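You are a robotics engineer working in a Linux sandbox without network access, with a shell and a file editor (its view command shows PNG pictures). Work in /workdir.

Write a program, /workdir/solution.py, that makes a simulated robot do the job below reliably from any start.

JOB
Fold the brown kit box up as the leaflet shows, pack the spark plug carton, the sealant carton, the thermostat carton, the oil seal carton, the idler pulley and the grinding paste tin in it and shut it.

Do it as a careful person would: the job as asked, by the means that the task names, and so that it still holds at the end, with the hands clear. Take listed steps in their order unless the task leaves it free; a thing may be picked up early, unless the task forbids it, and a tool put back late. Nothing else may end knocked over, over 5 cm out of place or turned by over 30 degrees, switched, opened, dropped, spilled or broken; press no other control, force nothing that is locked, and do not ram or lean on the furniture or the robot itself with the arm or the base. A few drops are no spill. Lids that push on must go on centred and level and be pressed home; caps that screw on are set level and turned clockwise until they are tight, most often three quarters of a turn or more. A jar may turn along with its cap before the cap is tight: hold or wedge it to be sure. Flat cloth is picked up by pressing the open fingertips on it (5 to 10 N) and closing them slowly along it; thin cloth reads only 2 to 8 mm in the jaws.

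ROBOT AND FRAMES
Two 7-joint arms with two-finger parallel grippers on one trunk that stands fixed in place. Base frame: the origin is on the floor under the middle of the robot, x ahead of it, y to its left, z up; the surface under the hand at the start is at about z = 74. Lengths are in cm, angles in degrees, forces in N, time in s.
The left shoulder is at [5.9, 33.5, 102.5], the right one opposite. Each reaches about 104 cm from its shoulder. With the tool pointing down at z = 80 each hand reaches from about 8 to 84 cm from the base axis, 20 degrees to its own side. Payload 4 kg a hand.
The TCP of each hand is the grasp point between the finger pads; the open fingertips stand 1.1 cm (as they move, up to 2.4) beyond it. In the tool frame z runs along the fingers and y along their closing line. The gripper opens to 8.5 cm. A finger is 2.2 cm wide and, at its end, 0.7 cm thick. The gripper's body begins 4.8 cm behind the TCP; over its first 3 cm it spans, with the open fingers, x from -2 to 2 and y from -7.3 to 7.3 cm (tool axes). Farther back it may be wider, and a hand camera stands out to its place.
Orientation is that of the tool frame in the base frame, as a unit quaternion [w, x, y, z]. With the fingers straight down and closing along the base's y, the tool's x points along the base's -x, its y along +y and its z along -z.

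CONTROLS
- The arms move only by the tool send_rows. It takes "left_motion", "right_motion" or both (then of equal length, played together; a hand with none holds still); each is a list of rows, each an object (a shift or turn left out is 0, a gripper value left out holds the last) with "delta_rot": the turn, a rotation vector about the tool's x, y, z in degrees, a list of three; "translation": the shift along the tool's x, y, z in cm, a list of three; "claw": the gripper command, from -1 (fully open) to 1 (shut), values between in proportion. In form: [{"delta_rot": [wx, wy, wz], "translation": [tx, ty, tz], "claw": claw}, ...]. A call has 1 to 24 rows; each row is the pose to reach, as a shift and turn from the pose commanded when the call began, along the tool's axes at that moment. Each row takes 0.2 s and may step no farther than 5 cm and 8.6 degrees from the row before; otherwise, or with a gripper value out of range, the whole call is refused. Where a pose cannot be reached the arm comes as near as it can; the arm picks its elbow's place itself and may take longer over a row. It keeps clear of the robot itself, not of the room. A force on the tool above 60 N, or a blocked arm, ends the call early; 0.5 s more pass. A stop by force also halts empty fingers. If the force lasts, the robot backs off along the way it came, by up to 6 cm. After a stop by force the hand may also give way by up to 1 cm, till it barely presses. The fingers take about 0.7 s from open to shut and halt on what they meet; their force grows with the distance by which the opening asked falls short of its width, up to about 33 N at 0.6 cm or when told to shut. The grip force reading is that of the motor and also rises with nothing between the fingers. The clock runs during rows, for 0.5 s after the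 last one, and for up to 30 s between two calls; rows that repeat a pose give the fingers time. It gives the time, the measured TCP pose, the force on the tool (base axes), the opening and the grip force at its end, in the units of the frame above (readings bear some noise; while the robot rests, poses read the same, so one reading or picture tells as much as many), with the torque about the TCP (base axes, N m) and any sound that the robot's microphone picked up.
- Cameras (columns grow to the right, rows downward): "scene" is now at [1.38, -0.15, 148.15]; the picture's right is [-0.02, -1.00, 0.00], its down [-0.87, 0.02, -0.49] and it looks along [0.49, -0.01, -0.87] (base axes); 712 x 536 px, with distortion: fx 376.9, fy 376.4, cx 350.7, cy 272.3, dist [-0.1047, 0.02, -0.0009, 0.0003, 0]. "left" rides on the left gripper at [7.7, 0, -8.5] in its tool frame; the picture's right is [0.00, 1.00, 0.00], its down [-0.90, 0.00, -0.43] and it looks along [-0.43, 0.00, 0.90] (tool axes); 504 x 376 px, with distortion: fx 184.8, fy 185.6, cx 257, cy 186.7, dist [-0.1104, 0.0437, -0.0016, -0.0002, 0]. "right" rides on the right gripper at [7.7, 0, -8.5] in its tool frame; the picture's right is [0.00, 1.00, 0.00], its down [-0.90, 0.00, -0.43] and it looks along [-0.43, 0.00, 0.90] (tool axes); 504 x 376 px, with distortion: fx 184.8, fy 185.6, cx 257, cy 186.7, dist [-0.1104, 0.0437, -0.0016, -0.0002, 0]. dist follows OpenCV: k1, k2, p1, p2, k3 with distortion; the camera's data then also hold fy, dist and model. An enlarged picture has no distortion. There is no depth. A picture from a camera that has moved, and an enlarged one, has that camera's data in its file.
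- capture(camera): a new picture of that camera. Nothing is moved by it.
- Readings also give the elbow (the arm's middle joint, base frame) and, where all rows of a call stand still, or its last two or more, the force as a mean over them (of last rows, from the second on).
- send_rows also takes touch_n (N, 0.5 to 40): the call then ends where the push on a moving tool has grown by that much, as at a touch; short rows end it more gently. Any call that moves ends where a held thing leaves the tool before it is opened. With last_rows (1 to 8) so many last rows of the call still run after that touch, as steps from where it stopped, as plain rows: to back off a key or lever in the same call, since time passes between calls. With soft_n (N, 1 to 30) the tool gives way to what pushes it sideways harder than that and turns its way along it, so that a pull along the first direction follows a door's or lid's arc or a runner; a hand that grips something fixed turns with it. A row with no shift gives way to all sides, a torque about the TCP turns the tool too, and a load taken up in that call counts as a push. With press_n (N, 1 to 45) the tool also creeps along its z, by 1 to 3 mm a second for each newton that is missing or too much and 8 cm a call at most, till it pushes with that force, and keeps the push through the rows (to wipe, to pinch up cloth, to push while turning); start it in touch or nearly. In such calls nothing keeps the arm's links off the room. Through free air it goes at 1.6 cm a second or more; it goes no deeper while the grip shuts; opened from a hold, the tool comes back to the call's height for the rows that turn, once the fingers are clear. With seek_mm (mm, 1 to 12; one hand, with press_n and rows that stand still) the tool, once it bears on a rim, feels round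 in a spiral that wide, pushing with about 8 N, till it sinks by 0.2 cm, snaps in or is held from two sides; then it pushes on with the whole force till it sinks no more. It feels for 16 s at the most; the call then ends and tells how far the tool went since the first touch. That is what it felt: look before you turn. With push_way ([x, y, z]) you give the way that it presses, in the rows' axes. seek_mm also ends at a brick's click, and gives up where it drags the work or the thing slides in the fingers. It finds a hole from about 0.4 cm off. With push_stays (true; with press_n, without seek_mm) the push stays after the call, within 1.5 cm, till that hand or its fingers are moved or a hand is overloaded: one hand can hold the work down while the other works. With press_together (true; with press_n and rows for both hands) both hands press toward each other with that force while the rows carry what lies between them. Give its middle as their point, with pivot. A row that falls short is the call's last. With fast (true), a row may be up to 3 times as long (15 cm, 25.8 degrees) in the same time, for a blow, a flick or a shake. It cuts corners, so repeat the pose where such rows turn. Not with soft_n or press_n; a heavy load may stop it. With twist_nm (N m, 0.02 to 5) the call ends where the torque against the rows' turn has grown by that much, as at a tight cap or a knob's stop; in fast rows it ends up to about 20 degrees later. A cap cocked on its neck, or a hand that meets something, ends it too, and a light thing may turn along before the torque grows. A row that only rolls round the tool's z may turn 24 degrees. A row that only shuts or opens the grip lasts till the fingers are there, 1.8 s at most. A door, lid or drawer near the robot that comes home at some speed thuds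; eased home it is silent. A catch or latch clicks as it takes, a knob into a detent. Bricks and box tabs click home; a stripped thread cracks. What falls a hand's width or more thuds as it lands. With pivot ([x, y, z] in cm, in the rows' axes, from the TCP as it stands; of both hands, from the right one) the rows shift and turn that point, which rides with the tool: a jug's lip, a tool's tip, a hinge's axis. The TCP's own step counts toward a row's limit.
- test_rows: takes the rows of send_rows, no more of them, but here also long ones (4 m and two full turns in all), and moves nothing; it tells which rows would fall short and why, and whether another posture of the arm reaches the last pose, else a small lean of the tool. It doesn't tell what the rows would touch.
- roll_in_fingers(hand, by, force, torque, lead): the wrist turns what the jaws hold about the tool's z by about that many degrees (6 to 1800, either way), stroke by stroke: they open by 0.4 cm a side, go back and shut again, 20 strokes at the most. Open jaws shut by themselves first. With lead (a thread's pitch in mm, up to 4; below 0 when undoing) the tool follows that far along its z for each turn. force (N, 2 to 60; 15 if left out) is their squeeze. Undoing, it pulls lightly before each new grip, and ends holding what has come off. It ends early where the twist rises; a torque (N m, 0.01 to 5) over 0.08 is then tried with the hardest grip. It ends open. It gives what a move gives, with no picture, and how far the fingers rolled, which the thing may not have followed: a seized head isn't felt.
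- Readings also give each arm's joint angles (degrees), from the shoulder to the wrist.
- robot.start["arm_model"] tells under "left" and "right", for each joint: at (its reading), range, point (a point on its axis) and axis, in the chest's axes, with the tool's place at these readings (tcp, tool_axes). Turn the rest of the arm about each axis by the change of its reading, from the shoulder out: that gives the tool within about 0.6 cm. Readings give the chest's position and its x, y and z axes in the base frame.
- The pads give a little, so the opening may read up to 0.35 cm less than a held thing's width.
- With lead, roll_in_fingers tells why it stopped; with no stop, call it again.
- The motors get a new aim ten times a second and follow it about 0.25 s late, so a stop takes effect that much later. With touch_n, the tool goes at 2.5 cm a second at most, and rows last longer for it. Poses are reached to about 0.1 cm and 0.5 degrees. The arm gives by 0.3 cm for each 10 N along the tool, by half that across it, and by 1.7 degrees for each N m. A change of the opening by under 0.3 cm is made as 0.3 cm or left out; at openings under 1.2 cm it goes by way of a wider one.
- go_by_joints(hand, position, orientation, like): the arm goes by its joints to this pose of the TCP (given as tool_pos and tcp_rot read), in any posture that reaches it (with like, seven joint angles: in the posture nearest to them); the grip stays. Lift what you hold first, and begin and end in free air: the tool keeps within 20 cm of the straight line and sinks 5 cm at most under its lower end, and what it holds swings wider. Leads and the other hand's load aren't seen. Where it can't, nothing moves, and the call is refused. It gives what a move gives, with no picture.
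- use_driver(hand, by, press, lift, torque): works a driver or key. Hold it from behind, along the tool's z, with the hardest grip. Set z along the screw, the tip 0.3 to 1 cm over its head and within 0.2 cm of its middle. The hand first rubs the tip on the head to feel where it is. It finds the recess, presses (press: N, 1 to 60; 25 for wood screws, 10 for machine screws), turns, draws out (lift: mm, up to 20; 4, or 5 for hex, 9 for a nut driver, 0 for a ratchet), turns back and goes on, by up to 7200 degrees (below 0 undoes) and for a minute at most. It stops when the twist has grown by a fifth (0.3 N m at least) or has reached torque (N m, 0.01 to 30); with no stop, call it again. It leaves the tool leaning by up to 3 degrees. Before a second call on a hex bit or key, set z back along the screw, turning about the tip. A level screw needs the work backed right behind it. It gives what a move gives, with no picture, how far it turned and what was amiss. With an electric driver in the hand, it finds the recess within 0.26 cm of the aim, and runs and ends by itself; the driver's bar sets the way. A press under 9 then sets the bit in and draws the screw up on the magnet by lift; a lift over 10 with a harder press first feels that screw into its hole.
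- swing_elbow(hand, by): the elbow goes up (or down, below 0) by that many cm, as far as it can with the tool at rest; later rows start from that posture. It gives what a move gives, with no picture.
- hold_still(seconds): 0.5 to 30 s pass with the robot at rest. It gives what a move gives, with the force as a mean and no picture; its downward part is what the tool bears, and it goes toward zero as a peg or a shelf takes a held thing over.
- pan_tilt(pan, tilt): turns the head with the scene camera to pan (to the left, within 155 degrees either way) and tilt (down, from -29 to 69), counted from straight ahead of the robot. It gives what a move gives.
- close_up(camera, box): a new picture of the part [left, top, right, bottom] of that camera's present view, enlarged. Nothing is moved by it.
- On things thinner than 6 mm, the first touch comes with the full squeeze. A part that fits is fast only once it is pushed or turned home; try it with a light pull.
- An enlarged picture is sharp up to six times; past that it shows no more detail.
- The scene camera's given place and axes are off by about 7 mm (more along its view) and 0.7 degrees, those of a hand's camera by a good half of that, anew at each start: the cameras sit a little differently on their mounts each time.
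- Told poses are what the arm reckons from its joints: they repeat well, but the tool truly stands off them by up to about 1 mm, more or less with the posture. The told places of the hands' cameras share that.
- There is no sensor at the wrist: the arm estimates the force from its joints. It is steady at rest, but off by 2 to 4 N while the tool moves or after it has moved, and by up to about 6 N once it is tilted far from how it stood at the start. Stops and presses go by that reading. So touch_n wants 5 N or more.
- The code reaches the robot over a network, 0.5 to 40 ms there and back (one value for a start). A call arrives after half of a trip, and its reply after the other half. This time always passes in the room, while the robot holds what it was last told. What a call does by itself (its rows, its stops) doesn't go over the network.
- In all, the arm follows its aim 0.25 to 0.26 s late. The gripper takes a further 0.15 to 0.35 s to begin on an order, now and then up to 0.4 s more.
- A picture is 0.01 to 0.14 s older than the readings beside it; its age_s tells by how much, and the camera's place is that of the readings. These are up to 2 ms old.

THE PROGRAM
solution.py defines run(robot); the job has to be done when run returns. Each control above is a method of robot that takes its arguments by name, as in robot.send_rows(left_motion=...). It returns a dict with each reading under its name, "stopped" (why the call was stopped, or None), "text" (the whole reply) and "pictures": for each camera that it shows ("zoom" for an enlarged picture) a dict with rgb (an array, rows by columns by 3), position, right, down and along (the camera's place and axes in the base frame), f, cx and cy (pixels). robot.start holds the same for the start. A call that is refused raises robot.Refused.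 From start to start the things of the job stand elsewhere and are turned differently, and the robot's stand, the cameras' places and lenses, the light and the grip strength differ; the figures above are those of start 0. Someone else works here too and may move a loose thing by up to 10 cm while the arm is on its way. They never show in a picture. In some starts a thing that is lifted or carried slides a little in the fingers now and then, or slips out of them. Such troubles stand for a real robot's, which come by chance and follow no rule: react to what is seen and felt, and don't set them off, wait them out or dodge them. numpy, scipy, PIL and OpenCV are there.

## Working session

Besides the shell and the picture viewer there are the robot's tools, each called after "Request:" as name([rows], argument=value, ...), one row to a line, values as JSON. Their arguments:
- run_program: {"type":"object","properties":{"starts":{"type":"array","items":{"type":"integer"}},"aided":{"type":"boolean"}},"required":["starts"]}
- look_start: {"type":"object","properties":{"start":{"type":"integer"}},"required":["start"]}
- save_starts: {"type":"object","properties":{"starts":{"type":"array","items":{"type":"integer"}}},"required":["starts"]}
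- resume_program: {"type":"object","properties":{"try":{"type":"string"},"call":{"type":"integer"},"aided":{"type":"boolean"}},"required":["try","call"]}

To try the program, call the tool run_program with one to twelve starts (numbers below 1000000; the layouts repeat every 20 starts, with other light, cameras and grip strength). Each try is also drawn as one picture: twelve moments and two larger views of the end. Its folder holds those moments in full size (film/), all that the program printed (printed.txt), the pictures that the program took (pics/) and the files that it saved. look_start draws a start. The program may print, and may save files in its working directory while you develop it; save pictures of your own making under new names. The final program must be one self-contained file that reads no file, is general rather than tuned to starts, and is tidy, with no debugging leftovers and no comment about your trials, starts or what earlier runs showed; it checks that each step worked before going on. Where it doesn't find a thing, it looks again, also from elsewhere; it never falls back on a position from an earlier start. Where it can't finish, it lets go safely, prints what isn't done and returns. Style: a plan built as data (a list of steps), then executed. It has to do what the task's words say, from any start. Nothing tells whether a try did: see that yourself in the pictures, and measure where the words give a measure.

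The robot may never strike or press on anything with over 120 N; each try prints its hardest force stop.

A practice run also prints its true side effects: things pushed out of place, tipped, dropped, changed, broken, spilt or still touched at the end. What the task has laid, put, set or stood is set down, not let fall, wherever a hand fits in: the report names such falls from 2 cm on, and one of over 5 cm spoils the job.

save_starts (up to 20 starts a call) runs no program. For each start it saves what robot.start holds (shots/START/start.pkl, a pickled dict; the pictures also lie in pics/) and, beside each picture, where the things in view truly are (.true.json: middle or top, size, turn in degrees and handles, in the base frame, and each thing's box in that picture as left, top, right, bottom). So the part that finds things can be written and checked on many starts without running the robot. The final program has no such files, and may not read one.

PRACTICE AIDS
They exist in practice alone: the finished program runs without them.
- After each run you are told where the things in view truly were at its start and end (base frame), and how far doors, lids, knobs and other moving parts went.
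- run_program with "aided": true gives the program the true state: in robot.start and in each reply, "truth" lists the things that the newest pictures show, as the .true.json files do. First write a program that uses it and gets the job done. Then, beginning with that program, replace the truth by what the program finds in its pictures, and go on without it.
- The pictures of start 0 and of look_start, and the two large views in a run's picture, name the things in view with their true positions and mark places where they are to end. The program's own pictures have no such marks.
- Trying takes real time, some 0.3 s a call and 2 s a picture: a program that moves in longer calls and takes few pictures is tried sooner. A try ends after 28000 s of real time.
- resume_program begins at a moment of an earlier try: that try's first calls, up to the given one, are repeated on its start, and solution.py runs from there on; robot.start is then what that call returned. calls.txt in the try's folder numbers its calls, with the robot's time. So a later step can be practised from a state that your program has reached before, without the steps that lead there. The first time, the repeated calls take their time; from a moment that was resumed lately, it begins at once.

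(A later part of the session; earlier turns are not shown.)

```bash
cd /workdir; cat src/g_pack.py src/h_run.py
```

```text
# ---------------------------------------------------------------- packing

# A grip in a part's own frame: the hand camera's bearing, the lean about the closing line, the
# lean across it, the shift toward the camera, the fingertips' height and the opening to spare.
Grip = namedtuple('Grip', 'bearing lean side shift depth spare')
# A part is set down at the first point of its track, then slid along it; the fingers close across.
Slot = namedtuple('Slot', 'across shift track')
SLOTS = {
    'spark plug carton': Slot('x', 0, [(-4.2, -1), (-6.3, -2.3)]),
    'idler pulley': Slot('x', 0, [(-0.3, 3.9), (-1.5, 4.75), (-6.1, 4.75)]),
    'sealant carton': Slot('y', 1.8, [(3.4, 3.3), (3.4, 5.8)]),
    'thermostat carton': Slot('x', 0, [(3.8, -2), (6.1, -3.9)]),
    'grinding paste tin': Slot('x', 0, [(0.5, 1.1), (1.5, 1.6), (6.4, 1.6)]),
    'oil seal carton': Slot('y', 0, [(-0.3, -1.4)])}


def in_box(work, place):
    x, y, _ = work.box.local(place.world(0 * Z))
    return bool(work.angles.get('front wall')) and abs(x) < 10 and abs(y) < 7.5


def grip_pose(work, name, grip, place, spare=None):
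    """The hand on a part that lies at this place; with no opening to spare it is shut."""
    width = PARTS[name].width
    axes = turn(Z, grip.bearing) @ upright(X)
    tip = axes[:, 0] * grip.shift + Z * (grip.depth + CARD * in_box(work, place))
    axes = turn(axes[:, 1], grip.lean) @ turn(axes[:, 0], grip.side) @ axes
    return tip_at(tip, axes, width).opened(SHUT if spare is None else min(WIDE, width + spare)).placed(place)


def hover(work, name, grip):
    pose = grip_pose(work, name, grip, work.parts[name], WIDE)
    return pose.shifted(-8.5 * pose.axes[:, 2])


def nearer_hand(work, name):
    return 'left' if work.box.local(work.parts[name].world(0 * Z))[1] > 6 else 'right'


def choose_grip(work, name, hand):
    """The most upright grip that is within reach and leaves room for the hand."""
    part, place, blocks = PARTS[name], work.parts[name], work.blocks(name)
    period = 15 if part.band is None else 90 if part.length == part.width else 180
    options = []
    for bearing, lean, side, spare in product(
            range(0, 360, period), range(-18, 25, 6), range(-18, 19, 6), (2.6, 1.4)):
        swing = abs(wrapped(place.yaw + bearing - 90 * SIDE[hand]))
        depth = min(1.0, part.height / 3) + abs(sin(side)) * (part.width + spare) / 3
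        if swing <= 100:
            cost = 0.002 * swing + 0.03 * abs(lean) + 0.06 * abs(side) + 0.4 * (spare < 2)
            options.append((cost, Grip(bearing, lean, side, SLOTS[name].shift, depth, spare)))
    best = (np.inf, None)
    for cost, grip in sorted(options):
        if cost >= best[0]:
            break
        pose = grip_pose(work, name, grip, place, grip.spare)
        if 26.5 < np.linalg.norm(pose.wrist() - SHOULDERS[hand]) < 71:
            gap = min(block.gap(pose.body()) for block in blocks)
            best = min(best, (cost + 3 * max(0, 1 - gap) + 10 * max(0, -gap), grip))
    if best[1] is None:
        raise Trouble(f'the {name} is out of reach')
    return best[1]


def spot_part(work, view, name, near, span):
    """Look for a part in a view, and note where it lies. Tells whether it was there."""
    def allowed(points):
        free = np.ones(points.shape[:2], bool)
        if span > 5:
            for place in work.vacant[name]:
                free &= np.hypot(points[..., 0] - place.x, points[..., 1] - place.y) > 3
            behind, along, _ = np.moveaxis(work.leaflet.local(points), -1, 0)
            free &= ((behind < 0) | (np.abs(along) > 21)) & (work.edge.local(points)[..., 0] > -1)
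        return free

    score, place = find_part(view, name, near, span, CARD * in_box(work, near), allowed)
    if score > PARTS[name].likeness:
        work.parts[name] = place
        return True
    return False


def locate(work, name, view=None):
    """Search the table for a part: with the scene camera, then from elsewhere with the hands' cameras."""
    if spot_part(work, view or work.survey(), name, Place(58, -8, 0), 66):
        return
    for x, y in ((0, 0), (0, 35), (0, -30), (18, 35), (18, -30)):
        hand = 'left' if y > 0 else 'right'
        goal = at(x, y, 22, upright(own_side(hand)), WIDE).placed(work.box)
        work.travel({hand: goal, OTHER[hand]: parked(OTHER[hand])})
        if spot_part(work, work.view(hand), name, Place(*goal.tcp[:2], 0), 28):
            return
    raise Trouble(f'the {name} is not to be seen')


def sight(work, name, hand, grip=None):
    """Bring a hand over a part and measure the part's place with its camera. Gives a grip for it."""
    for _ in range(4):
        aimed = work.parts[name]
        work.travel({hand: hover(work, name, grip or choose_grip(work, name, hand))})
        view = work.view(hand)
        if not (spot_part(work, view, name, aimed, 3) or spot_part(work, view, name, aimed, 14)):
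            work.vacant[name] = [aimed]
            locate(work, name)
        elif work.parts[name].away(aimed) < 2.5:
            return choose_grip(work, name, hand)
        grip = None
    raise Trouble(f'the {name} does not lie still')


def look_inside(work, *names):
    """Measure the places of parts in the box, from where no wall hides them."""
    work.travel({'right': at(0, 5, 11, upright(-Y), WIDE).placed(work.box)})
    view = work.view('right')
    for name in names:
        if not (spot_part(work, view, name, work.parts[name], 3) or spot_part(work, view, name, work.box, 12)):
            locate(work, name)
        if not in_box(work, work.parts[name]):
            raise Trouble(f'the {name} is not in the box')


def take(work, name, hand, grip):
    """Come down round a part, gently, and shut the fingers on it."""
    place, width = work.parts[name], PARTS[name].width
    around = grip_pose(work, name, grip, place, grip.spare)
    work.arms.move({hand: [around.shifted(-height * around.axes[:, 2]) for height in (8.5, 3.2, 3.2)]})
    work.arms.lower(hand, around, 0.4)
    work.arms.move({hand: [work.arms.aims[hand].opened(SHUT)] * 2})
    if abs(work.arms.measured(hand).width - width + 0.1) > 0.45:
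        raise Trouble(f'the {name} is not in the fingers')


def let_go(work, name, hand, spare=1.0):
    pose = work.arms.aims[hand].opened(PARTS[name].width + spare)
    work.arms.move({hand: [pose] * 3 + [pose.shifted(5 * Z)]})
    work.carried.pop(hand, None)


def carry(work, name, hand, grip, level, goal):
    """Pick a part up with one grip and set it down, flat, with the levelled one."""
    take(work, name, hand, grip)
    start, end = work.arms.aims[hand], grip_pose(work, name, level, goal)
    work.carried[hand] = (name, start)
    work.arms.move({hand: [start.shifted(Z)] + work.route(hand, end.shifted(4.5 * Z))}, step=3.0, carrying=True)
    if work.arms.measured(hand).width < PARTS[name].width - 0.6:
        raise Trouble(f'the {name} has slipped out')
    work.arms.lower(hand, end, 1.2, carrying=True)
    work.parts[name] = goal
    let_go(work, name, hand, 1.4)


def slot_place(work, name, hand, point, bearing):
    """The place of a part that is held at this bearing, at a point of its track."""
    camera = 90 * SIDE[hand] if SLOTS[name].across == 'x' else 180
    return Place(*work.box.world((*point, 0))[:2], work.box.yaw + camera - bearing)


def slide_grip(work, name):
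    """A grip high on a part in the box, so that the knuckles clear the walls."""
    part = PARTS[name]
    bearing = wrapped(slot_place(work, name, 'right', (0, 0), 0).yaw - work.parts[name].yaw)
    if part.band:
        period = 90 if part.length == part.width else 180
        bearing = period * round(bearing / period)
    return Grip(bearing, 0, 0, SLOTS[name].shift, min(1.6, part.height - 0.7), 1.4)


def pack(work, name):
    """Carry a part into the box, then slide it to its place there with the right hand."""
    track = SLOTS[name].track
    if not in_box(work, work.parts[name]):
        hand = nearer_hand(work, name)
        grip = sight(work, name, hand)
        work.look()
        level = grip._replace(side=0, depth=min(1.0, PARTS[name].height / 3))
        carry(work, name, hand, grip, level, slot_place(work, name, hand, track[0], grip.bearing))
        work.stand_aside('left')
    for _ in range(3):
        look_inside(work, name)
        grip = slide_grip(work, name)
        places = [slot_place(work, name, 'right', point, grip.bearing) for point in track]
        short = work.parts[name].away(places[-1])
        if short < 0.6:
            return work.stand_aside('right')
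        take(work, name, 'right', grip)
        way = [grip_pose(work, name, grip, place).shifted(0.1 * Z) for place in places[1 if short > 1.5 else -1:] or places]
        work.arms.move({'right': way}, step=1.0, carrying=True)
        work.parts[name] = places[-1]
        let_go(work, name, 'right', 0.7)
    raise Trouble(f'the {name} does not stay in its place')


def check_contents(work):
    look_inside(work, *SLOTS)
    work.stand_aside('right')


def pack_the_rest(work):
    for name in SLOTS:
        if not in_box(work, work.parts[name]):
            pack(work, name)

# ---------------------------------------------------------------- the plan

# A step that fails is tried again after its repairs.
Step = namedtuple('Step', 'name skill arguments repairs', defaults=[(), ()])
TRIES = 4
FAULTS = (Trouble, ValueError, IndexError, cv2.error)
PLAN_ANEW = (find_things, choose_station, clear_the_way)
BRING_BACK = (find_things, clear_the_way, move_blank)
PLAN = [
    Step('find the blank', find_blank),
    Step('find the table edge and the leaflet', find_surroundings),
    Step('find the parts', find_things),
    Step('choose where to fold', choose_station),
    Step('clear the way', clear_the_way),
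    Step('raise the first side wall', raise_side_wall, (True,), PLAN_ANEW),
    Step('find the parts again', find_things),
    Step('clear the way again', clear_the_way),
    Step('move the blank', move_blank, (), (find_things, clear_the_way)),
    Step('raise the second side wall', raise_side_wall, (False,), BRING_BACK),
    Step('fold the far front ear in', fold_ear, ('right', 1), BRING_BACK),
    Step('fold the near front ear in', fold_ear, ('right', -1), BRING_BACK),
    Step('fold the far back ear in', fold_ear, ('left', 1), BRING_BACK),
    Step('fold the near back ear in', fold_ear, ('left', -1), BRING_BACK),
    Step('roll the front wall over the ears', close_front, (), BRING_BACK),
    Step('fold the near wing', fold_wing, (-1,), BRING_BACK),
    Step('fold the far wing', fold_wing, (1,), BRING_BACK),
    Step('fold the flap', fold_flap, (), BRING_BACK),
    Step('raise the lid', raise_lid, (), BRING_BACK),
    *(Step(f'pack the {name}', pack, (name,)) for name in SLOTS),
    Step('see that all is packed', check_contents, (), (pack_the_rest,)),
    Step('shut the lid', shut_lid)]


def recover(work):
    """Put back what is still held, let go of the card, and bring the hands clear."""
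    arms = work.arms
    arms.settle(*HANDS)
    for hand, (name, start) in list(work.carried.items()):
        if arms.measured(hand).width > 1.5:
            work.travel({hand: start.shifted(3.5 * Z)})
            arms.move({hand: [start.shifted(Z), start]})
            let_go(work, name, hand)
        work.carried.pop(hand, None)
    for hand in HANDS:
        pose = arms.measured(hand)
        if pose.width > 0.12:
            pose = pose.opened(min(WIDE, pose.width + 1.5))
        arms.move({hand: [pose] * 3 + [pose.shifted(Z * max(0, TABLE + 12 - pose.tip()[2]))]})
    if work.box:
        work.stand_aside(*HANDS)


def attempt(work, step):
    for repairs in [()] + [step.repairs] * (TRIES - 1):
        try:
            for skill in (turn_wrists, *repairs):
                skill(work)
            step.skill(work, *step.arguments)
            return True
        except FAULTS as fault:
            print(f'{step.name}: {fault}')
        try:
            recover(work)
        except FAULTS as fault:
            print(f'clearing the hands: {fault}')
    return False


def run(robot):
    work = Work(robot)
    for number, step in enumerate(PLAN):
        if not attempt(work, step):
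            print('Not done:', '; '.join(left.name for left in PLAN[number:]))
            return
    print('The box is folded, packed and shut.')
```

```bash
cd /workdir; cat src/b_eyes.py
```

```text
# ---------------------------------------------------------------- pictures

GLARE = np.log(255 + 6)


class View:
    """A picture with its camera. The mount's error is a turn and a shift in the camera's axes."""

    def __init__(self, picture, camera, mount, table=None):
        self.picture, self.camera, self.mount = picture, camera, mount
        self.tones = np.log(np.asarray(picture['rgb'], np.float32) + 6)
        self.axes = np.array([picture['right'], picture['down'], picture['along']], float).T
        self.size = vec(*self.tones.shape[1::-1])
        self.hidden = np.zeros(self.tones.shape[:2], np.uint8)
        self.table = table_tone(self) if table is None else table

    @cached_property
    def card(self):
        """About 1 where the picture shows brown card, about 0 elsewhere."""
        tones = cv2.GaussianBlur(self.tones, (0, 0), 0.7)
        warm = warmth(tones) - warmth(self.table)
        green = tones[..., 1] - (tones[..., 0] + tones[..., 2]) / 2
        return (np.clip(warm / 0.35, -0.2, 1.4) * (warm < 0.95) * (np.abs(green - 0.03) < 0.14)).astype(np.float32)

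    def paint(self, mask, points):
        """Fill in, on a mask, the convex body that these points span."""
        points = points[(points - self.eye()) @ self.axes[:, 2] > 1]
        if len(points) > 2:
            pixels = np.clip(self.pixels(points), -3000, 3000).round().astype(np.int32)
            cv2.fillConvexPoly(mask, cv2.convexHull(pixels), 1)

    def eye(self):
        return np.asarray(self.picture['position']) + self.axes @ self.mount[3:]

    def pixels(self, points, mount=None):
        c, mount = self.picture, self.mount if mount is None else mount
        p = (points - np.asarray(c['position'])) @ self.axes - mount[3:]
        p = p @ Rotation.from_rotvec(np.radians(mount[:3])).as_matrix()
        depth = np.maximum(p[..., 2], 1e-3)
        x, y = np.clip(p[..., 0] / depth, -3, 3), np.clip(p[..., 1] / depth, -3, 3)
        if c.get('dist') is not None:
            k1, k2, p1, p2, k3 = c['dist']
            r = x * x + y * y
            gain = 1 + r * (k1 + r * (k2 + r * k3))
            x, y = (x * gain + 2 * p1 * x * y + p2 * (r + 2 * x * x),
                    y * gain + p1 * (r + 2 * y * y) + 2 * p2 * x * y)
        return np.stack([c['f'] * x + c['cx'], c.get('fy', c['f']) * y + c['cy']], -1)

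    def scale(self, points):
        """Pixels to a cm at these points."""
        return self.picture['f'] / np.linalg.norm(points - self.eye(), axis=-1)

    def shows(self, pixels):
        return np.all((pixels > 2) & (pixels < self.size - 3), -1)

    def read(self, pixels, image=None):
        image, pixels = self.tones if image is None else image, pixels.astype(np.float32)
        return cv2.remap(image, pixels[..., 0], pixels[..., 1], cv2.INTER_LINEAR, borderMode=cv2.BORDER_REPLICATE)

    def plan(self, place, height, half_x, half_y, step):
        """The level plane at this height seen from above: rows run along x, columns along y."""
        xs, ys = (np.arange(-round(h / step), round(h / step) + 1) * step for h in (half_x, half_y))
        grid = np.stack(np.broadcast_arrays(xs[:, None], ys[None], height), -1)
        points = place.world(grid)
        return self.read(self.pixels(points)), points


def warmth(tones):
    return tones[..., 0] - tones[..., 2]


def neutral(tones):
    """Grey, white or card: lit, and neither green nor purple."""
    green = tones[..., 1] - (tones[..., 0] + tones[..., 2]) / 2
    return (np.abs(green) < 0.09) & (tones[..., 1] > 4.2)


def table_tone(view):
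    """The bare table's tones in a picture that shows much of it."""
    tones = view.plan(Place(55, -5, 0), 0, 28, 45, 0.5)[0]
    tones = tones[neutral(tones)]
    cool = np.abs(warmth(tones) - np.percentile(warmth(tones), 25)) < 0.07
    return np.median(tones[cool], 0)


Rim = namedtuple('Rim', 'points normals names')


def silhouette(view, place, angles, step=0.6):
    """Points of the box's outline in this view (box frame), with outward normals (pixels)."""
    mask = view.hidden.copy()
    points, normals, names = [], [], []
    for name, panel in PANELS.items():
        flat, out = along_outline(panel.outline, step)
        faces = np.array([folded(name, flat, angles, z) for z in (0, CARD)])
        seen = view.pixels(place.world(faces))
        corners = np.array([folded(name, panel.outline, angles, z) for z in (0, CARD)])
        view.paint(mask, place.world(np.concatenate([*faces, *corners])))
        beside = [view.pixels(place.world(folded(name, flat + 0.1 * way, angles, 0))) - seen[0]
                  for way in (out[:, ::-1] * [1, -1], out)]
        normal = unit(beside[0][:, ::-1] * [1, -1])
        normal *= np.sign(np.sum(normal * beside[1], 1) + 1e-9)[:, None]
        outer = np.argmax(np.sum(seen * normal, -1), 0)
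        points.append(faces[outer, np.arange(len(flat))])
        normals.append(normal)
        names += [name] * len(flat)
    points, normals, names = np.concatenate(points), np.concatenate(normals), np.array(names)
    world = place.world(points)
    pixels, scale = view.pixels(world), view.scale(world)[:, None]
    probes = np.array([pixels + normals * np.maximum(d * scale, 2) for d in (0.2, 0.45, 0.8)])
    keep = ~view.read(probes, mask).any(0) & view.shows(probes).all(0) & (view.read(pixels[None], view.hidden)[0] == 0)
    return Rim(points[keep], normals[keep], names[keep])


def find_rim(view, place, rim, reach):
    """Where card ends within reach of each outline point: the points found, and their pixels."""
    world = place.world(rim.points)
    pixels, limit = view.pixels(world), reach * view.scale(world)[:, None] + 1
    offsets = np.arange(-2 * int(limit.max()) - 10, 2 * int(limit.max()) + 11) / 2
    lines = pixels[:, None] + rim.normals[:, None] * offsets[:, None]
    across = rim.normals[:, None, ::-1] * [1, -1]
    profile = np.mean([view.read(lines + across * d, view.card) for d in range(-2, 3)], 0)
    windows = np.lib.stride_tricks.sliding_window_view(profile, 21, 1)
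    fall = windows[..., :10].mean(-1) - windows[..., 11:].mean(-1)
    off = np.abs(offsets[10:-10]) / limit
    best = np.argmax(np.where(off <= 1, fall - 0.2 * off, -1), 1)
    window = windows[np.arange(len(best)), best]
    inner, outer = window[:, :4].mean(1), window[:, -4:].mean(1)
    good = (inner > 0.7) & (outer < 0.3)
    share = (window[:, 4:-4].mean(1) - outer) / np.maximum(inner - outer, 0.1)
    found = pixels + rim.normals * (offsets[best + 10] + 6.5 * (share - 0.5))[:, None]
    return Rim(*(part[good] for part in rim)), found[good]


def rim_errors(view, place, rim, found, mount=None):
    world = place.world(rim.points)
    return np.sum((view.pixels(world, mount) - found) * rim.normals, 1) / view.scale(world)


def search_box(view, guess, angles, span, turn_span):
    """The place round a guess where the box's outline best parts card from no card."""
    rim = silhouette(view, guess, angles, 1.2)
    world = guess.world(rim.points)
    shifts = np.arange(-span, span + 0.1, 1.0)
    soft = cv2.GaussianBlur(view.card, (0, 0), 0.5 * float(view.scale(world).mean()))
    out = rim.normals * view.scale(world)[:, None]
    moves = np.stack(np.broadcast_arrays(shifts[:, None], shifts[None], 0.0), -1).reshape(-1, 1, 3)
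    best = (-np.inf, guess)
    for change in np.arange(-turn_span, turn_span + 0.1, 3.0):
        pixels = view.pixels(guess._replace(yaw=guess.yaw + change).world(rim.points) + moves)
        scores = np.mean(view.read(pixels - out, soft) - view.read(pixels + out, soft), 1)
        dx, dy, _ = moves[np.argmax(scores), 0]
        best = max(best, (scores.max(), Place(guess.x + dx, guess.y + dy, guess.yaw + change)))
    return best[1]


def fit_box(view, place, angles, loose=(), reaches=(1.6, 0.7, 0.35)):
    """Fit the box's outline to a view. Gives the place and the share of the outline that agrees."""
    for reach in reaches:
        rim = silhouette(view, place, angles)
        firm = ~np.isin(rim.names, list(loose))
        if firm.sum() < 15:
            return place, 0.0
        seen, found = find_rim(view, place, Rim(*(part[firm] for part in rim)), reach)
        if len(found) < 15:
            return place, 0.0
        start = vec(*place)
        fit = least_squares(
            lambda p: np.r_[rim_errors(view, Place(*p), seen, found), (p - start) * [0.05, 0.05, 0.02]],
            start, loss='cauchy', f_scale=reach / 4)
        place = Place(*fit.x)
    return place, np.sum(np.abs(fit.fun[:-3]) < 0.2) / firm.sum()


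def hinge_angle(views, place, angles, name):
    """The angle at which the edges of a panel, and of those that hang on it, best match the views'.

    Seen edge on, a panel tells little, so angles near the expected one have a small head start.
    """
    def outline(panel, angle):
        return place.world(folded(panel, along_outline(PANELS[panel].outline, 0.4)[0], {**angles, name: angle}))

    moving = [name]
    for other, panel in PANELS.items():
        moving += [other] * (panel.parent in moving)
    trials = np.arange(-70, 181, 1.5)
    edges = np.array([np.concatenate([outline(panel, angle) for panel in moving]) for angle in trials])
    scores = 0.06 * np.exp(-((trials - angles[name]) / 20) ** 2)
    for view in views:
        fixed = view.hidden.copy()
        for other in set(PANELS) - set(moving):
            cv2.polylines(fixed, [view.pixels(outline(other, 0)).round().astype(np.int32)], True, 1, 5)
        layers = cv2.GaussianBlur(np.dstack([view.tones.mean(-1), 0.4 * view.card]), (0, 0), 0.8)
        slope = np.sqrt(sum(np.sum(g * g, -1) for g in np.gradient(layers, axis=(0, 1))))
        evidence = cv2.GaussianBlur(np.clip(cv2.dilate(slope, np.ones((3, 3))) / 0.06, 0, 1), (0, 0), 1.2)
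        evidence[fixed > 0] = 0.5
        pixels = view.pixels(edges)
        scores += np.where(view.shows(pixels), view.read(pixels, evidence), 0.5).mean(1) / len(views)
    return float(trials[np.argmax(scores)])


def calibrate(views, place):
    """Place of the flat blank and mount errors of the cameras that best explain all the views."""
    cameras = sorted({view.camera for view in views})
    spread = np.concatenate([[0.7] * 6 if camera == 'scene' else [0.4] * 6 for camera in cameras])
    places = [fit_box(view, place, {}, reaches=(2.5, 1.2, 0.6))[0] for view in views]
    state = np.r_[place, np.zeros(len(spread))]
    for reach in (0.7, 0.35, 0.25):
        rims = [find_rim(v, p, silhouette(v, p, {}), reach) for v, p in zip(views, places)]

        def errors(p):
            mounts = dict(zip(cameras, p[3:].reshape(-1, 6)))
            return np.concatenate([rim_errors(v, Place(*p[:3]), *rim, mounts[v.camera])
                                   for v, rim in zip(views, rims)] + [0.15 * p[3:] / spread])

        state = least_squares(errors, state, loss='soft_l1', f_scale=reach / 3).x
        places = [Place(*state[:3])] * len(views)
        mounts = dict(zip(cameras, state[3:].reshape(-1, 6)))
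        for view in views:
            view.mount = mounts[view.camera]
    agreeing = [np.sum(np.abs(rim_errors(v, places[0], *rim)) < 0.12) for v, rim in zip(views, rims)]
    return places[0], mounts, min(agreeing)


def contrasts(tones, step, by_hue):
    """How hue and brightness differ from those round about. Hue finds a part, brightness shapes it."""
    grey = tones.mean(-1, keepdims=True)
    hue = tones - grey
    if not by_hue:
        hue /= np.maximum(np.linalg.norm(hue, axis=-1, keepdims=True) / 0.5, 1)
    tones = (hue + (0.3 if by_hue else 0.6) * grey).astype(np.float32)
    return tones - cv2.GaussianBlur(tones, (0, 0), 1.8 / step)


def part_looks(name, yaw, skew, step, ground):
    """How a part should look with its foot askew of its top: its tones, their zone, its lines."""
    def outside(x, y):
        if part.band is None:
            return np.hypot(x, y) - part.width / 2
        return np.maximum(np.abs(x) - part.length / 2, np.abs(y) - part.width / 2)

    part = PARTS[name]
    count = round((np.hypot(part.length, part.width) / 2 + 3) / step)
    u, v = np.mgrid[-count:count + 1, -count:count + 1] * step
    x, y = u * cos(yaw) + v * sin(yaw), v * cos(yaw) - u * sin(yaw)
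    dx, dy, _ = skew @ turn(Z, yaw)
    top, body = outside(x, y), np.min([outside(x - k * dx, y - k * dy) for k in (0, 0.33, 0.67, 1)], 0)
    if part.band is None:
        zones = [(np.hypot(x, y) - radius, colour) for radius, colour in part.marks.items()]
        lines = [top] + [zone for zone, _ in zones] * (len(zones) > 1)
    else:
        zones = [(np.maximum(np.abs(x) - 0.43 * part.length, np.abs(y - 0.13 * part.width) - half), colour)
                 for half, colour in part.marks.items()]
        zones.append((np.maximum(top, y + 0.22 * part.width), part.band))
        lines = [top, zones[-1][0]]
    look = np.full((*x.shape, 3), np.log(ground) - 0.15)
    for distance, colour in [(body, np.multiply(0.55, part.colour)), (top, part.colour)] + zones:
        look += np.clip(0.5 - distance / max(step, 0.2), 0, 1)[..., None] * (np.log(colour) - look)
    return look, (body < 0.6).astype(np.float32), np.exp(-(np.min(np.abs(lines), 0) / 0.1) ** 2).astype(np.float32)


def find_part(view, name, near, span, floor, allowed):
    """The best match for a part's top within span of a place: how alike it is, and its place."""
    part = PARTS[name]

    def matches(centre, yaws, half, step, measure, count=1):
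        size = half + np.hypot(part.length, part.width) / 2 + 3.5
        tones, points = view.plan(centre._replace(yaw=0), floor + part.height, size, size, step)
        inside = (np.hypot(points[..., 0] - centre.x, points[..., 1] - centre.y) <= half) & allowed(points)
        inside &= view.shows(view.pixels(points))
        if half > 5:
            inside &= cv2.blur(neutral(tones).astype(np.float32), (round(13 / step),) * 2) > 0.45
        score, yaws = measure(tones - view.table, step), yaws if part.band else [0]
        sight_line = view.eye() - centre.world(Z * (floor + part.height))
        skew = sight_line * part.height / (sight_line[2] + part.height)
        scores = np.array([score(*part_looks(name, yaw, skew, step, BROWN if floor else 1)) for yaw in yaws])
        best, turns = (np.pad(a, (len(inside) - len(a)) // 2) for a in (scores.max(0), scores.argmax(0)))
        for _ in range(count):
            spot = np.unravel_index(np.argmax(best * inside), best.shape)
            yield (float(best[spot]), Place(*points[spot][:2], yaws[turns[spot]])) if inside[spot] else (0.0, centre)
            inside &= np.linalg.norm(points - points[spot], axis=-1) > 4

    def likeness(tones, step, by_hue=True):
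        seen = contrasts(tones, step, by_hue)
        energy = np.sum(seen * seen, -1)

        def score(look, zone, _):
            look = contrasts(np.minimum(look, GLARE - view.table), step, by_hue) * zone[..., None]
            due = np.sum(look * look)
            found = np.maximum(cv2.matchTemplate(energy, zone, cv2.TM_CCORR), 0.2 * due)
            return cv2.matchTemplate(seen, look, cv2.TM_CCORR) / np.sqrt(found * due)
        return score

    def edges(tones, _):
        def slopes(image, least):
            slope = np.array(np.gradient(cv2.GaussianBlur(image, (0, 0), 1.2), axis=(0, 1)), np.float32)
            size = np.sqrt(np.sum(slope * slope, (0, -1), keepdims=True))
            return slope / (size + least)

        seen = slopes(tones, 0.02)
        return lambda look, _, lines: sum(cv2.matchTemplate(a, b * lines[..., None], cv2.TM_CCORR)
                                          for a, b in zip(seen, slopes(look, 1e-3))) / lines.sum()

    def refined(place):
        _, place = next(matches(place, np.arange(0, 360, 12), 3, 0.25, likeness))
        yaws = place.yaw + np.add.outer(range(0, 360, 90), (-8, -4, 0, 4, 8)).ravel()
        _, place = next(matches(place, yaws, 2.2, 0.15, partial(likeness, by_hue=False)))
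        alike, place = next(matches(place, place.yaw + np.arange(-4, 5, 2), 0.4, 0.12, likeness))
        outlined, place = next(matches(place, place.yaw + np.arange(-4, 4.1, 1), 0.5, 0.06, edges))
        return (alike + outlined) / 2, place

    guesses = matches(near, np.arange(0, 360, 15), span, 0.4, likeness, 4) if span > 5 else [(0, near)]
    return max(refined(guess) for _, guess in guesses)


def strongest_line(view, centre, half_x, half_y, slants, length, measure):
    """The line of this length, about square to x, along which the measure is greatest."""
    best = (-np.inf, centre)
    for slant in slants:
        tones, points = view.plan(centre._replace(yaw=slant), 0, half_x, half_y, 0.2)
        votes = cv2.blur(measure(tones).astype(np.float32), (round(length / 0.2), 1), borderType=cv2.BORDER_CONSTANT)
        at = np.unravel_index(np.argmax(votes), votes.shape)
        best = max(best, (float(votes[at]), Place(*points[at][:2], slant)))
    return best


def find_table_edge(view, box):
    """The table's near edge: a frame on it with x pointing onto the table."""
    def measure(tones):
        inner, outer, floor = (np.roll(tones, n, 0) for n in (-1, 1, 14))
        top = (np.abs(warmth(inner) - warmth(view.table)) < 0.12) & (inner[..., 1] > view.table[1] - 0.4)
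        return np.clip(inner[..., 1] - outer[..., 1], 0, 0.7) * top * (floor[..., 1] < view.table[1] - 0.4)
    return strongest_line(view, Place(box.x - 20, box.y, 0), 22, 60, np.arange(-6, 6.1, 0.5), 120, measure)


def find_leaflet(view, box):
    """The foot of the leaflet: a frame at its middle with x pointing behind it."""
    def measure(tones):
        light = cv2.blur(tones[..., 2], (1, 3))
        before, behind = np.roll(tones, 3, 0), np.roll(light, -3, 0)
        bare = np.abs(warmth(before) - warmth(view.table)) < 0.15
        rise = np.clip(behind - np.roll(light, 2, 0), 0, 0.35)
        return rise * bare * (behind > view.table[2] + 0.03) * (np.roll(light, 12, 0) < behind - 0.1)
    return strongest_line(view, Place(box.x + 28, box.y, 0), 16, 50, np.arange(-30, 30.1, 1.5), 42, measure)
```

```bash
cd /workdir; cat src/f_fold.py; cat dev/mk.py; cat dev/off.py; cat dev/log.sh
```

```text
# ---------------------------------------------------------------- folding

WALLS = {-1: 'near wall', 1: 'far wall'}


def holding(hand, spot, z, lean=25):
    return at(*spot, z, upright(own_side(hand), own_side(hand), lean))


def leaning(angle, camera=-1):
    """Fingers that close along y, with the wrist leant toward the lid's side."""
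    return turn(-X, angle) @ upright(camera * X)


def take_places(work, hand, first, spot, lean=25):
    """One hand goes to its first pose while the other comes to press the card down at a spot."""
    other, before = OTHER[hand], work.box
    work.travel({hand: first.shifted(Z * max(0, 9 - first.tip()[2])).placed(before),
                 other: holding(other, spot, 9, lean).placed(before)})
    work.look()
    if work.box.away(before) > 2 or abs(work.box.yaw - before.yaw) > 8:
        raise Trouble('the box has been moved')
    work.move({hand: [first], other: [holding(other, spot, 1.5, lean)]}, step=2.0, touch_n=14)
    work.move({other: [holding(other, spot, z, lean) for z in (0.3, -1.0)]})
    if work.arms.force(other)[2] < 8:
        raise Trouble(f'the {other} hand does not bear on the card')


def beside(name, camera):
    """Makes poses of the shut fingers by their distance out from a panel's hinge and their height."""
    panel = PANELS[name]
    hinge, out = vec(*panel.hinge, 0), vec(*panel.out, 0)
    return lambda r, z, tilt=0: tip_at(hinge + out * r + Z * z, turn(np.cross(out, Z), tilt) @ upright(camera))


def peel(work, hand, pose, length, spot, top=44):
    """Lift a flat panel's edge by friction, then get the fingertip under it and push it up."""
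    edge = pose(length, 0).placed(work.box).tip()
    low = -0.1 if work.edge.local(edge)[0] < -0.5 else -0.6
    take_places(work, hand, pose(length + 1.6, 1.5, 8), spot)
    inward = [pose(length + r, z, 8) for r, z in ((1.6, 0.3), (1.6, low), (0.66, low), (-0.14, low), (-0.94, low))]
    upward = [pose(length * cos(a) - 0.94, length * sin(a), 8) for a in (0, 3, 7, *np.linspace(12, top, 7), top, top, top)]
    work.move({hand: inward + upward})
    under = [pose(length + r, z) for r, z in ((0.8, 3.5), (2.2, 1.4), (2, 0.1), (1, 0.1))]
    onward = [pose(length * cos(a) - 0.275 - 0.005 * a, 0.1 + length * (sin(a) - sin(15))) for a in (15, 20, 27, 35, 45, 58)]
    work.move({hand: under + onward})


def crease(work, hand, name, length, bend, spot, camera=None):
    """Fold a panel well past its place and keep it there a while, as it springs back."""
    pose, radius = beside(name, own_side(hand) if camera is None else camera), length - 1.05

    def bent(angle):
        return pose(radius * cos(angle) + 0.15 * sin(angle) + 0.66,
                    min(radius - 0.8, 0.15 + radius * sin(angle) - 0.15 * cos(angle)))

    peel(work, hand, pose, length, spot)
    work.move({hand: [bent(a) for a in np.linspace(95, bend, 8)] + [bent(bend)] * 16})
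    work.move({hand: [bent(a) for a in np.linspace(bend, 95, 4)[1:]] + [pose(2.2, length + 1.5)]})


def raise_side_wall(work, first):
    side = work.first_side if first else -work.first_side
    crease(work, 'right', WALLS[side], 5.35, 182, (-6 * side, 1))
    ears = [name for name, panel in PANELS.items() if panel.parent == WALLS[side]]
    work.angles.update(dict.fromkeys(ears, -30))
    work.loose.update(ears)
    work.confirm(WALLS[side], 89, 12)


def move_blank(work):
    """Take the blank by its standing wall and bring it to the station."""
    def grip(z, width):
        return at(10.65 * work.first_side, 0, z, upright(own_side('right')), width)

    if work.box.away(work.station) < 0.6 and abs(work.box.yaw - work.station.yaw) < 2:
        return
    work.travel({'right': grip(9, 3.5).placed(work.box)})
    work.look()
    held = grip(2.6, SHUT)
    work.move({'right': [grip(9, 3.5), held.opened(3.5)] + [held] * 4})
    if not 0.12 < work.arms.measured('right').width < 0.7:
        raise Trouble('the wall is not in the fingers')
    way = [held.shifted(0.4 * Z).placed(place) for place in glide(work.box, work.station)]
    work.arms.move({'right': way + [held.placed(work.station)] * 2})
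    work.box = work.station
    work.move({'right': [held.opened(3.5)] * 3 + [grip(9, 3.5)]})
    work.stand_aside('right')
    work.look()
    if work.box.away(work.station) > 1 or abs(work.box.yaw - work.station.yaw) > 3:
        raise Trouble('the blank is not at the station')


def fold_ear(work, hand, side):
    """Sweep the inner finger round a side wall's ear. Each hand does the ears of its own side."""
    end = SIDE[hand]

    def pose(out, along, width=4.2, z=2.0):
        return at(side * (10.65 + out + width / 2), end * (7.82 + along), z,
                  upright(own_side(hand), own_side(hand), 25), width)

    take_places(work, hand, pose(6, 1.5, 1.5), (0, -4 * end))
    sweep = [pose(*point) for point in (
        (5, 2.8, 2.4), (4, 3.8, 3.3), (2.7, 4.9), (1.4, 5.4), (0.2, 5.4), (-1, 5, 4.2, 1.8), (-1.9, 4.2, 4.2, 1.8),
        (-2.6, 3.2), (-3.1, 1.85, 4.2, 2.3), (-3.1, 0.6, 4.2, 2.5), (-3.1, -0.6, 3.7, 2.3), (-2.8, -1.7, 3.1),
        (-2.1, -2.7, 2.4), (-1.7, -3.1, 1.85))]
    work.move({hand: sweep + sweep[-1:] * 10})
    work.move({hand: [pose(-3, -2.2), pose(-3.2, -1.5), pose(-3.2, 1), pose(-3.2, 3), pose(-3.2, 5, 4.2, 8)]})
    work.confirm(f"{'near' if side < 0 else 'far'} {'front' if end < 0 else 'back'} ear", 88, 25)


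def straddle(y, z, width, lean, x=4.5):
    """The right hand open across the front wall, given by the tip of its outer finger."""
    return at(x, y + width / 2 * cos(lean), z + width / 2 * sin(lean), turn(X, lean) @ upright(X), width)


def raise_front_wall(work):
    """Stand the inner wall up, take it in the fingers and swing the front wall up by it."""
    def pose(r, z, tilt=0):
        return beside('inner wall', X)(r - 0.33, z, tilt)

    def grip(angle, lean, width, along=3.0, back=0.0):
        return at(0, -back - 8.15 - 5.97 * cos(angle) + along * sin(lean), 0.2 + 5.97 * sin(angle) + along * cos(lean),
                  leaning(lean, 1), width)

    peel(work, 'right', pose, 5.35, (0, 3.5), top=50)
    push = [pose(r, z) for r, z in ((0.5, 3.6), (-1.5, 3.4), (-3, 2.6), (-3, 2.6), (-3, 2.6), (-1, 3.6), (1.5, 6.5))]
    work.move({'right': push + [grip(0, 0, 6, 7, 1)] * 2 + [grip(0, 0, 6, 3, 1)] + [grip(0, 0, SHUT)] * 5})
    if not 0.12 < work.arms.measured('right').width < 0.7:
        raise Trouble('the inner wall is not in the fingers')
    work.move({'right': [grip(a, 0.2 * a, SHUT) for a in (6, 14, 24, 36, 48, 60, 72, 84, 84, 84, 84, 84)]})
    work.move({'right': [grip(84, 17, 4)] * 3 + [grip(70, 14, 4, 5), grip(60, 10, 4, 7.5), at(0, -18.5, 12, upright(X), 4),
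                                                 straddle(-19, 6, 5, 58), straddle(-17, 3.5, 5, 58)]})


def latch_front_wall(work):
    """Roll the inner wall over the ears, then press on the top and squeeze till its tabs click in."""
    def pinch(width, z=1.5):
        return at(4.5, -8.3 + max(width, 0.93) / 2, z, upright(X), width)

    def press(z, y=-7.9):
        return at(-6.5, y, z, upright(Y, unit(vec(-0.5, 1, 0)), 32))

    work.move({'right': [straddle(-12, 3.7, 5, 58), straddle(-10, 4.3, 5, 58)]
               + [straddle(-8.3, 4.5, width, 58) for width in (5, 4.5, 4, 3.5, 3.2, 3.2)]})
    work.move({'right': [straddle(-8.3, *key) for key in (
        (4.3, 2.8, 45), (4.0, 2.4, 30), (3.6, 2.1, 15), (3.0, 2.1, 0), (2.0, 2.1, 0), (1.5, 2.1, 0))]})
    work.move({'left': [holding('left', spot, z) for spot, z in (((0, 3.5), 1), ((-2, 4), 8), ((-6.5, 4), 8))]})
    work.arms.settle('left')
    work.move({'left': [press(z) for z in (8.5, 7, 6.2, 5.0, 4.2, 3.5, 3.5)]})
    work.arms.clicks = 0
    for _ in range(6):
        work.move({'right': [pinch(1.5)] * 3 + [pinch(SHUT)] * 5})
        work.move({'right': [pinch(1.5)] * 4})
        if work.arms.clicks >= 2:
            break
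    work.move({'left': [press(8), press(9, 4)]})
    work.move({'right': [pinch(2.4)] * 3 + [pinch(4, 3), pinch(4, 8)]})


def close_front(work):
    raise_front_wall(work)
    latch_front_wall(work)
    work.angles.update({'wall top': 88, 'inner wall': 92})
    work.confirm('front wall', 90, 9)


def fold_wing(work, side):
    name = 'near wing' if side < 0 else 'far wing'
    crease(work, 'left', name, 4.5, 170, (-4 * side, 21.5))
    work.confirm(name, 93, 11)


def fold_flap(work):
    crease(work, 'left', 'flap', 4.35, 115, (0, 16.5), camera=-X)
    work.angles['flap'] = work.confirm('flap', 64, 25)


def on_lid(back, lid, along, inward, x=0.0):
    """A point by its distance along the lid from the hinge, and off the lid's inner face."""
    return vec(x, 8.16 + 5.32 * cos(back) + along * cos(back + lid) - inward * sin(back + lid),
               0.15 + 5.32 * sin(back) + along * sin(back + lid) + inward * cos(back + lid))


def raise_lid(work):
    """Lift the lid by its near wing, then push it upright from behind to crease the back wall's hinge."""
    def grip(angle, width, inward=1.9):
        axes = turn(vec(0, cos(angle), sin(angle)), 4) @ turn(-X, 25 - 0.72 * angle) @ upright(Y)
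        return tip_at(on_lid(angle, 0, 8.5, inward, -10.3 + 0.06 * inward), axes, width)

    def push(angle):
        return tip_at(on_lid(angle, 0, 12, -0.6), leaning(50))

    take_places(work, 'left', grip(0, 3, 6.5), (2, 1.5), lean=18)
    work.move({'left': [grip(0, 3)] + [grip(0, SHUT)] * 4})
    if not 0.12 < work.arms.measured('left').width < 0.7:
        raise Trouble('the wing is not in the fingers')
    work.move({'left': [grip(a, SHUT) for a in (3, 8, 14, 20, 28, 36, 44, 52, 60)] + [grip(68, SHUT)] * 11})
    work.angles['back wall'] = 22
    work.loose.update(('back wall', 'lid', 'flap', 'near wing', 'far wing'))
    work.move({'left': [grip(68, 3)] * 3 + [grip(64, 3, 5), grip(60, 3, 9), at(-10, 12, 26, upright(Y)),
                                            at(0, 30, 22, leaning(30)), at(0, 32, 10, leaning(50)), at(0, 28, 4, leaning(50))]})
    work.move({'left': [push(a) for a in (15, 25, 35, 45, 55, 65, 75, 85)] + [push(93)] * 9})
    work.move({'left': [push(a) for a in (80, 65, 50, 38, 25)] + [at(0, 33, 6, leaning(50))]})
    work.angles['back wall'] = work.confirm('back wall', 38, 20)


def shut_lid(work):
    """The left hand swings the lid over and presses it home; the right one tucks the flap in."""
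    def push(back, lid):
        return tip_at(on_lid(back, lid, 11, -0.5), leaning(50 - 0.3 * lid))

    def steady(z, y=-7.35):
        return at(0, y, z, leaning(-55, 1))

    def tuck(lid, flap, along=2.3):
        point = on_lid(90, lid, 15.25 + along * cos(flap) + 0.15 * sin(flap), along * sin(flap) - 0.15 * cos(flap))
        return tip_at(point + vec(0, -0.38, -0.54), leaning(-55, 1))

    work.travel({'left': at(0, 33, 10, leaning(50)).placed(work.box), 'right': steady(9).placed(work.box)})
    work.look()
    work.move({'left': [at(0, 29, 4, leaning(50)), push(25, 0)], 'right': [steady(z) for z in (9, 7, 6, 5.3)]})
    work.move({'left': [push(a, 0) for a in (35, 45, 55, 65, 75, 85, 90)] + [push(90, a) for a in (10, 20, 30, 36, 42, 48)]})
    work.move({'right': [steady(7, -9), steady(7, -14)]})
    work.move({'left': [push(90, a) for a in (56, 64, 69, 69)]})
    work.move({'right': [tuck(69, 50, 3.2)] + [tuck(69, flap) for flap in (70, 90, 105, 115, 115)]})
    work.move({'left': [push(90, a) for a in (72, 75, 78, 80, 80)], 'right': [tuck(a, 115) for a in (71, 73, 75, 77, 77)]})
    work.move({'right': [tuck(77, 115).shifted(vec(0, -2, 0.3)), steady(9, -15)]})
    work.move({'left': [push(90, a) for a in (84, 88, 91)] + [push(90, 93)] * 15})
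    work.move({'left': [push(90, 93).shifted(Z * z) for z in (0.5, 1, 2, 4, 8)]})
    work.angles.update({'back wall': 90, 'flap': 90})
    work.loose.clear()
    work.confirm('lid', 92, 6)
# usage: mk.py [final] ['dict(...)' options] [state.pkl] [extra.py]
import sys,glob,base64,pickle,py_compile
src=''.join(open(f).read() for f in sorted(glob.glob('/workdir/src/*.py')))
if 'final' not in sys.argv:
    opt='{}'; st=None; extra=''
    for a in sys.argv[1:]:
        if a.endswith('.pkl'): b=open(a,'rb').read(); st=base64.b64encode(b).decode(); print('resume at call',pickle.loads(b)[1])
        elif a.endswith('.py'): extra+=open(a).read()
        else: opt=f'dict({a})'
    src+=f'\nOPT={opt}\nSTATE={st!r}\n'+open('/workdir/dev/wrap.py').read()+extra
open('/workdir/solution.py','w').write(src); py_compile.compile('/workdir/solution.py',doraise=True)
# offline helpers: exec the source, load saved views
import glob,pickle,sys,time
exec(''.join(open(f).read() for f in sorted(glob.glob('/workdir/src/*.py'))))
np.set_printoptions(precision=2,suppress=True,linewidth=200)
def load(f):
    d=pickle.load(open(f,'rb'))
    v=View(dict(d['pic'],rgb=cv2.imdecode(d['png'],1)),d['camera'],d['mount'],d['tables'].get(d['camera'])); v.hidden=cv2.imdecode(d['hidden'],0); v.d=d; v.f=f
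    v.zoom=d['camera']=='scene' and d['pic'].get('dist') is None
    return v
def files(*pats): return [f for p in pats for f in sorted(glob.glob(f'/workdir/runs/{p}/view*.pkl'))]
def bgr(v): return np.ascontiguousarray(np.asarray(v.picture['rgb'])[...,::-1])
# log.sh n [pattern]: condensed logs of the last n runs
for d in $(ls -d /workdir/runs/* | tail -${1:-1}); do echo $d; python3 /workdir/dev/cond.py $d "$2"; done
```

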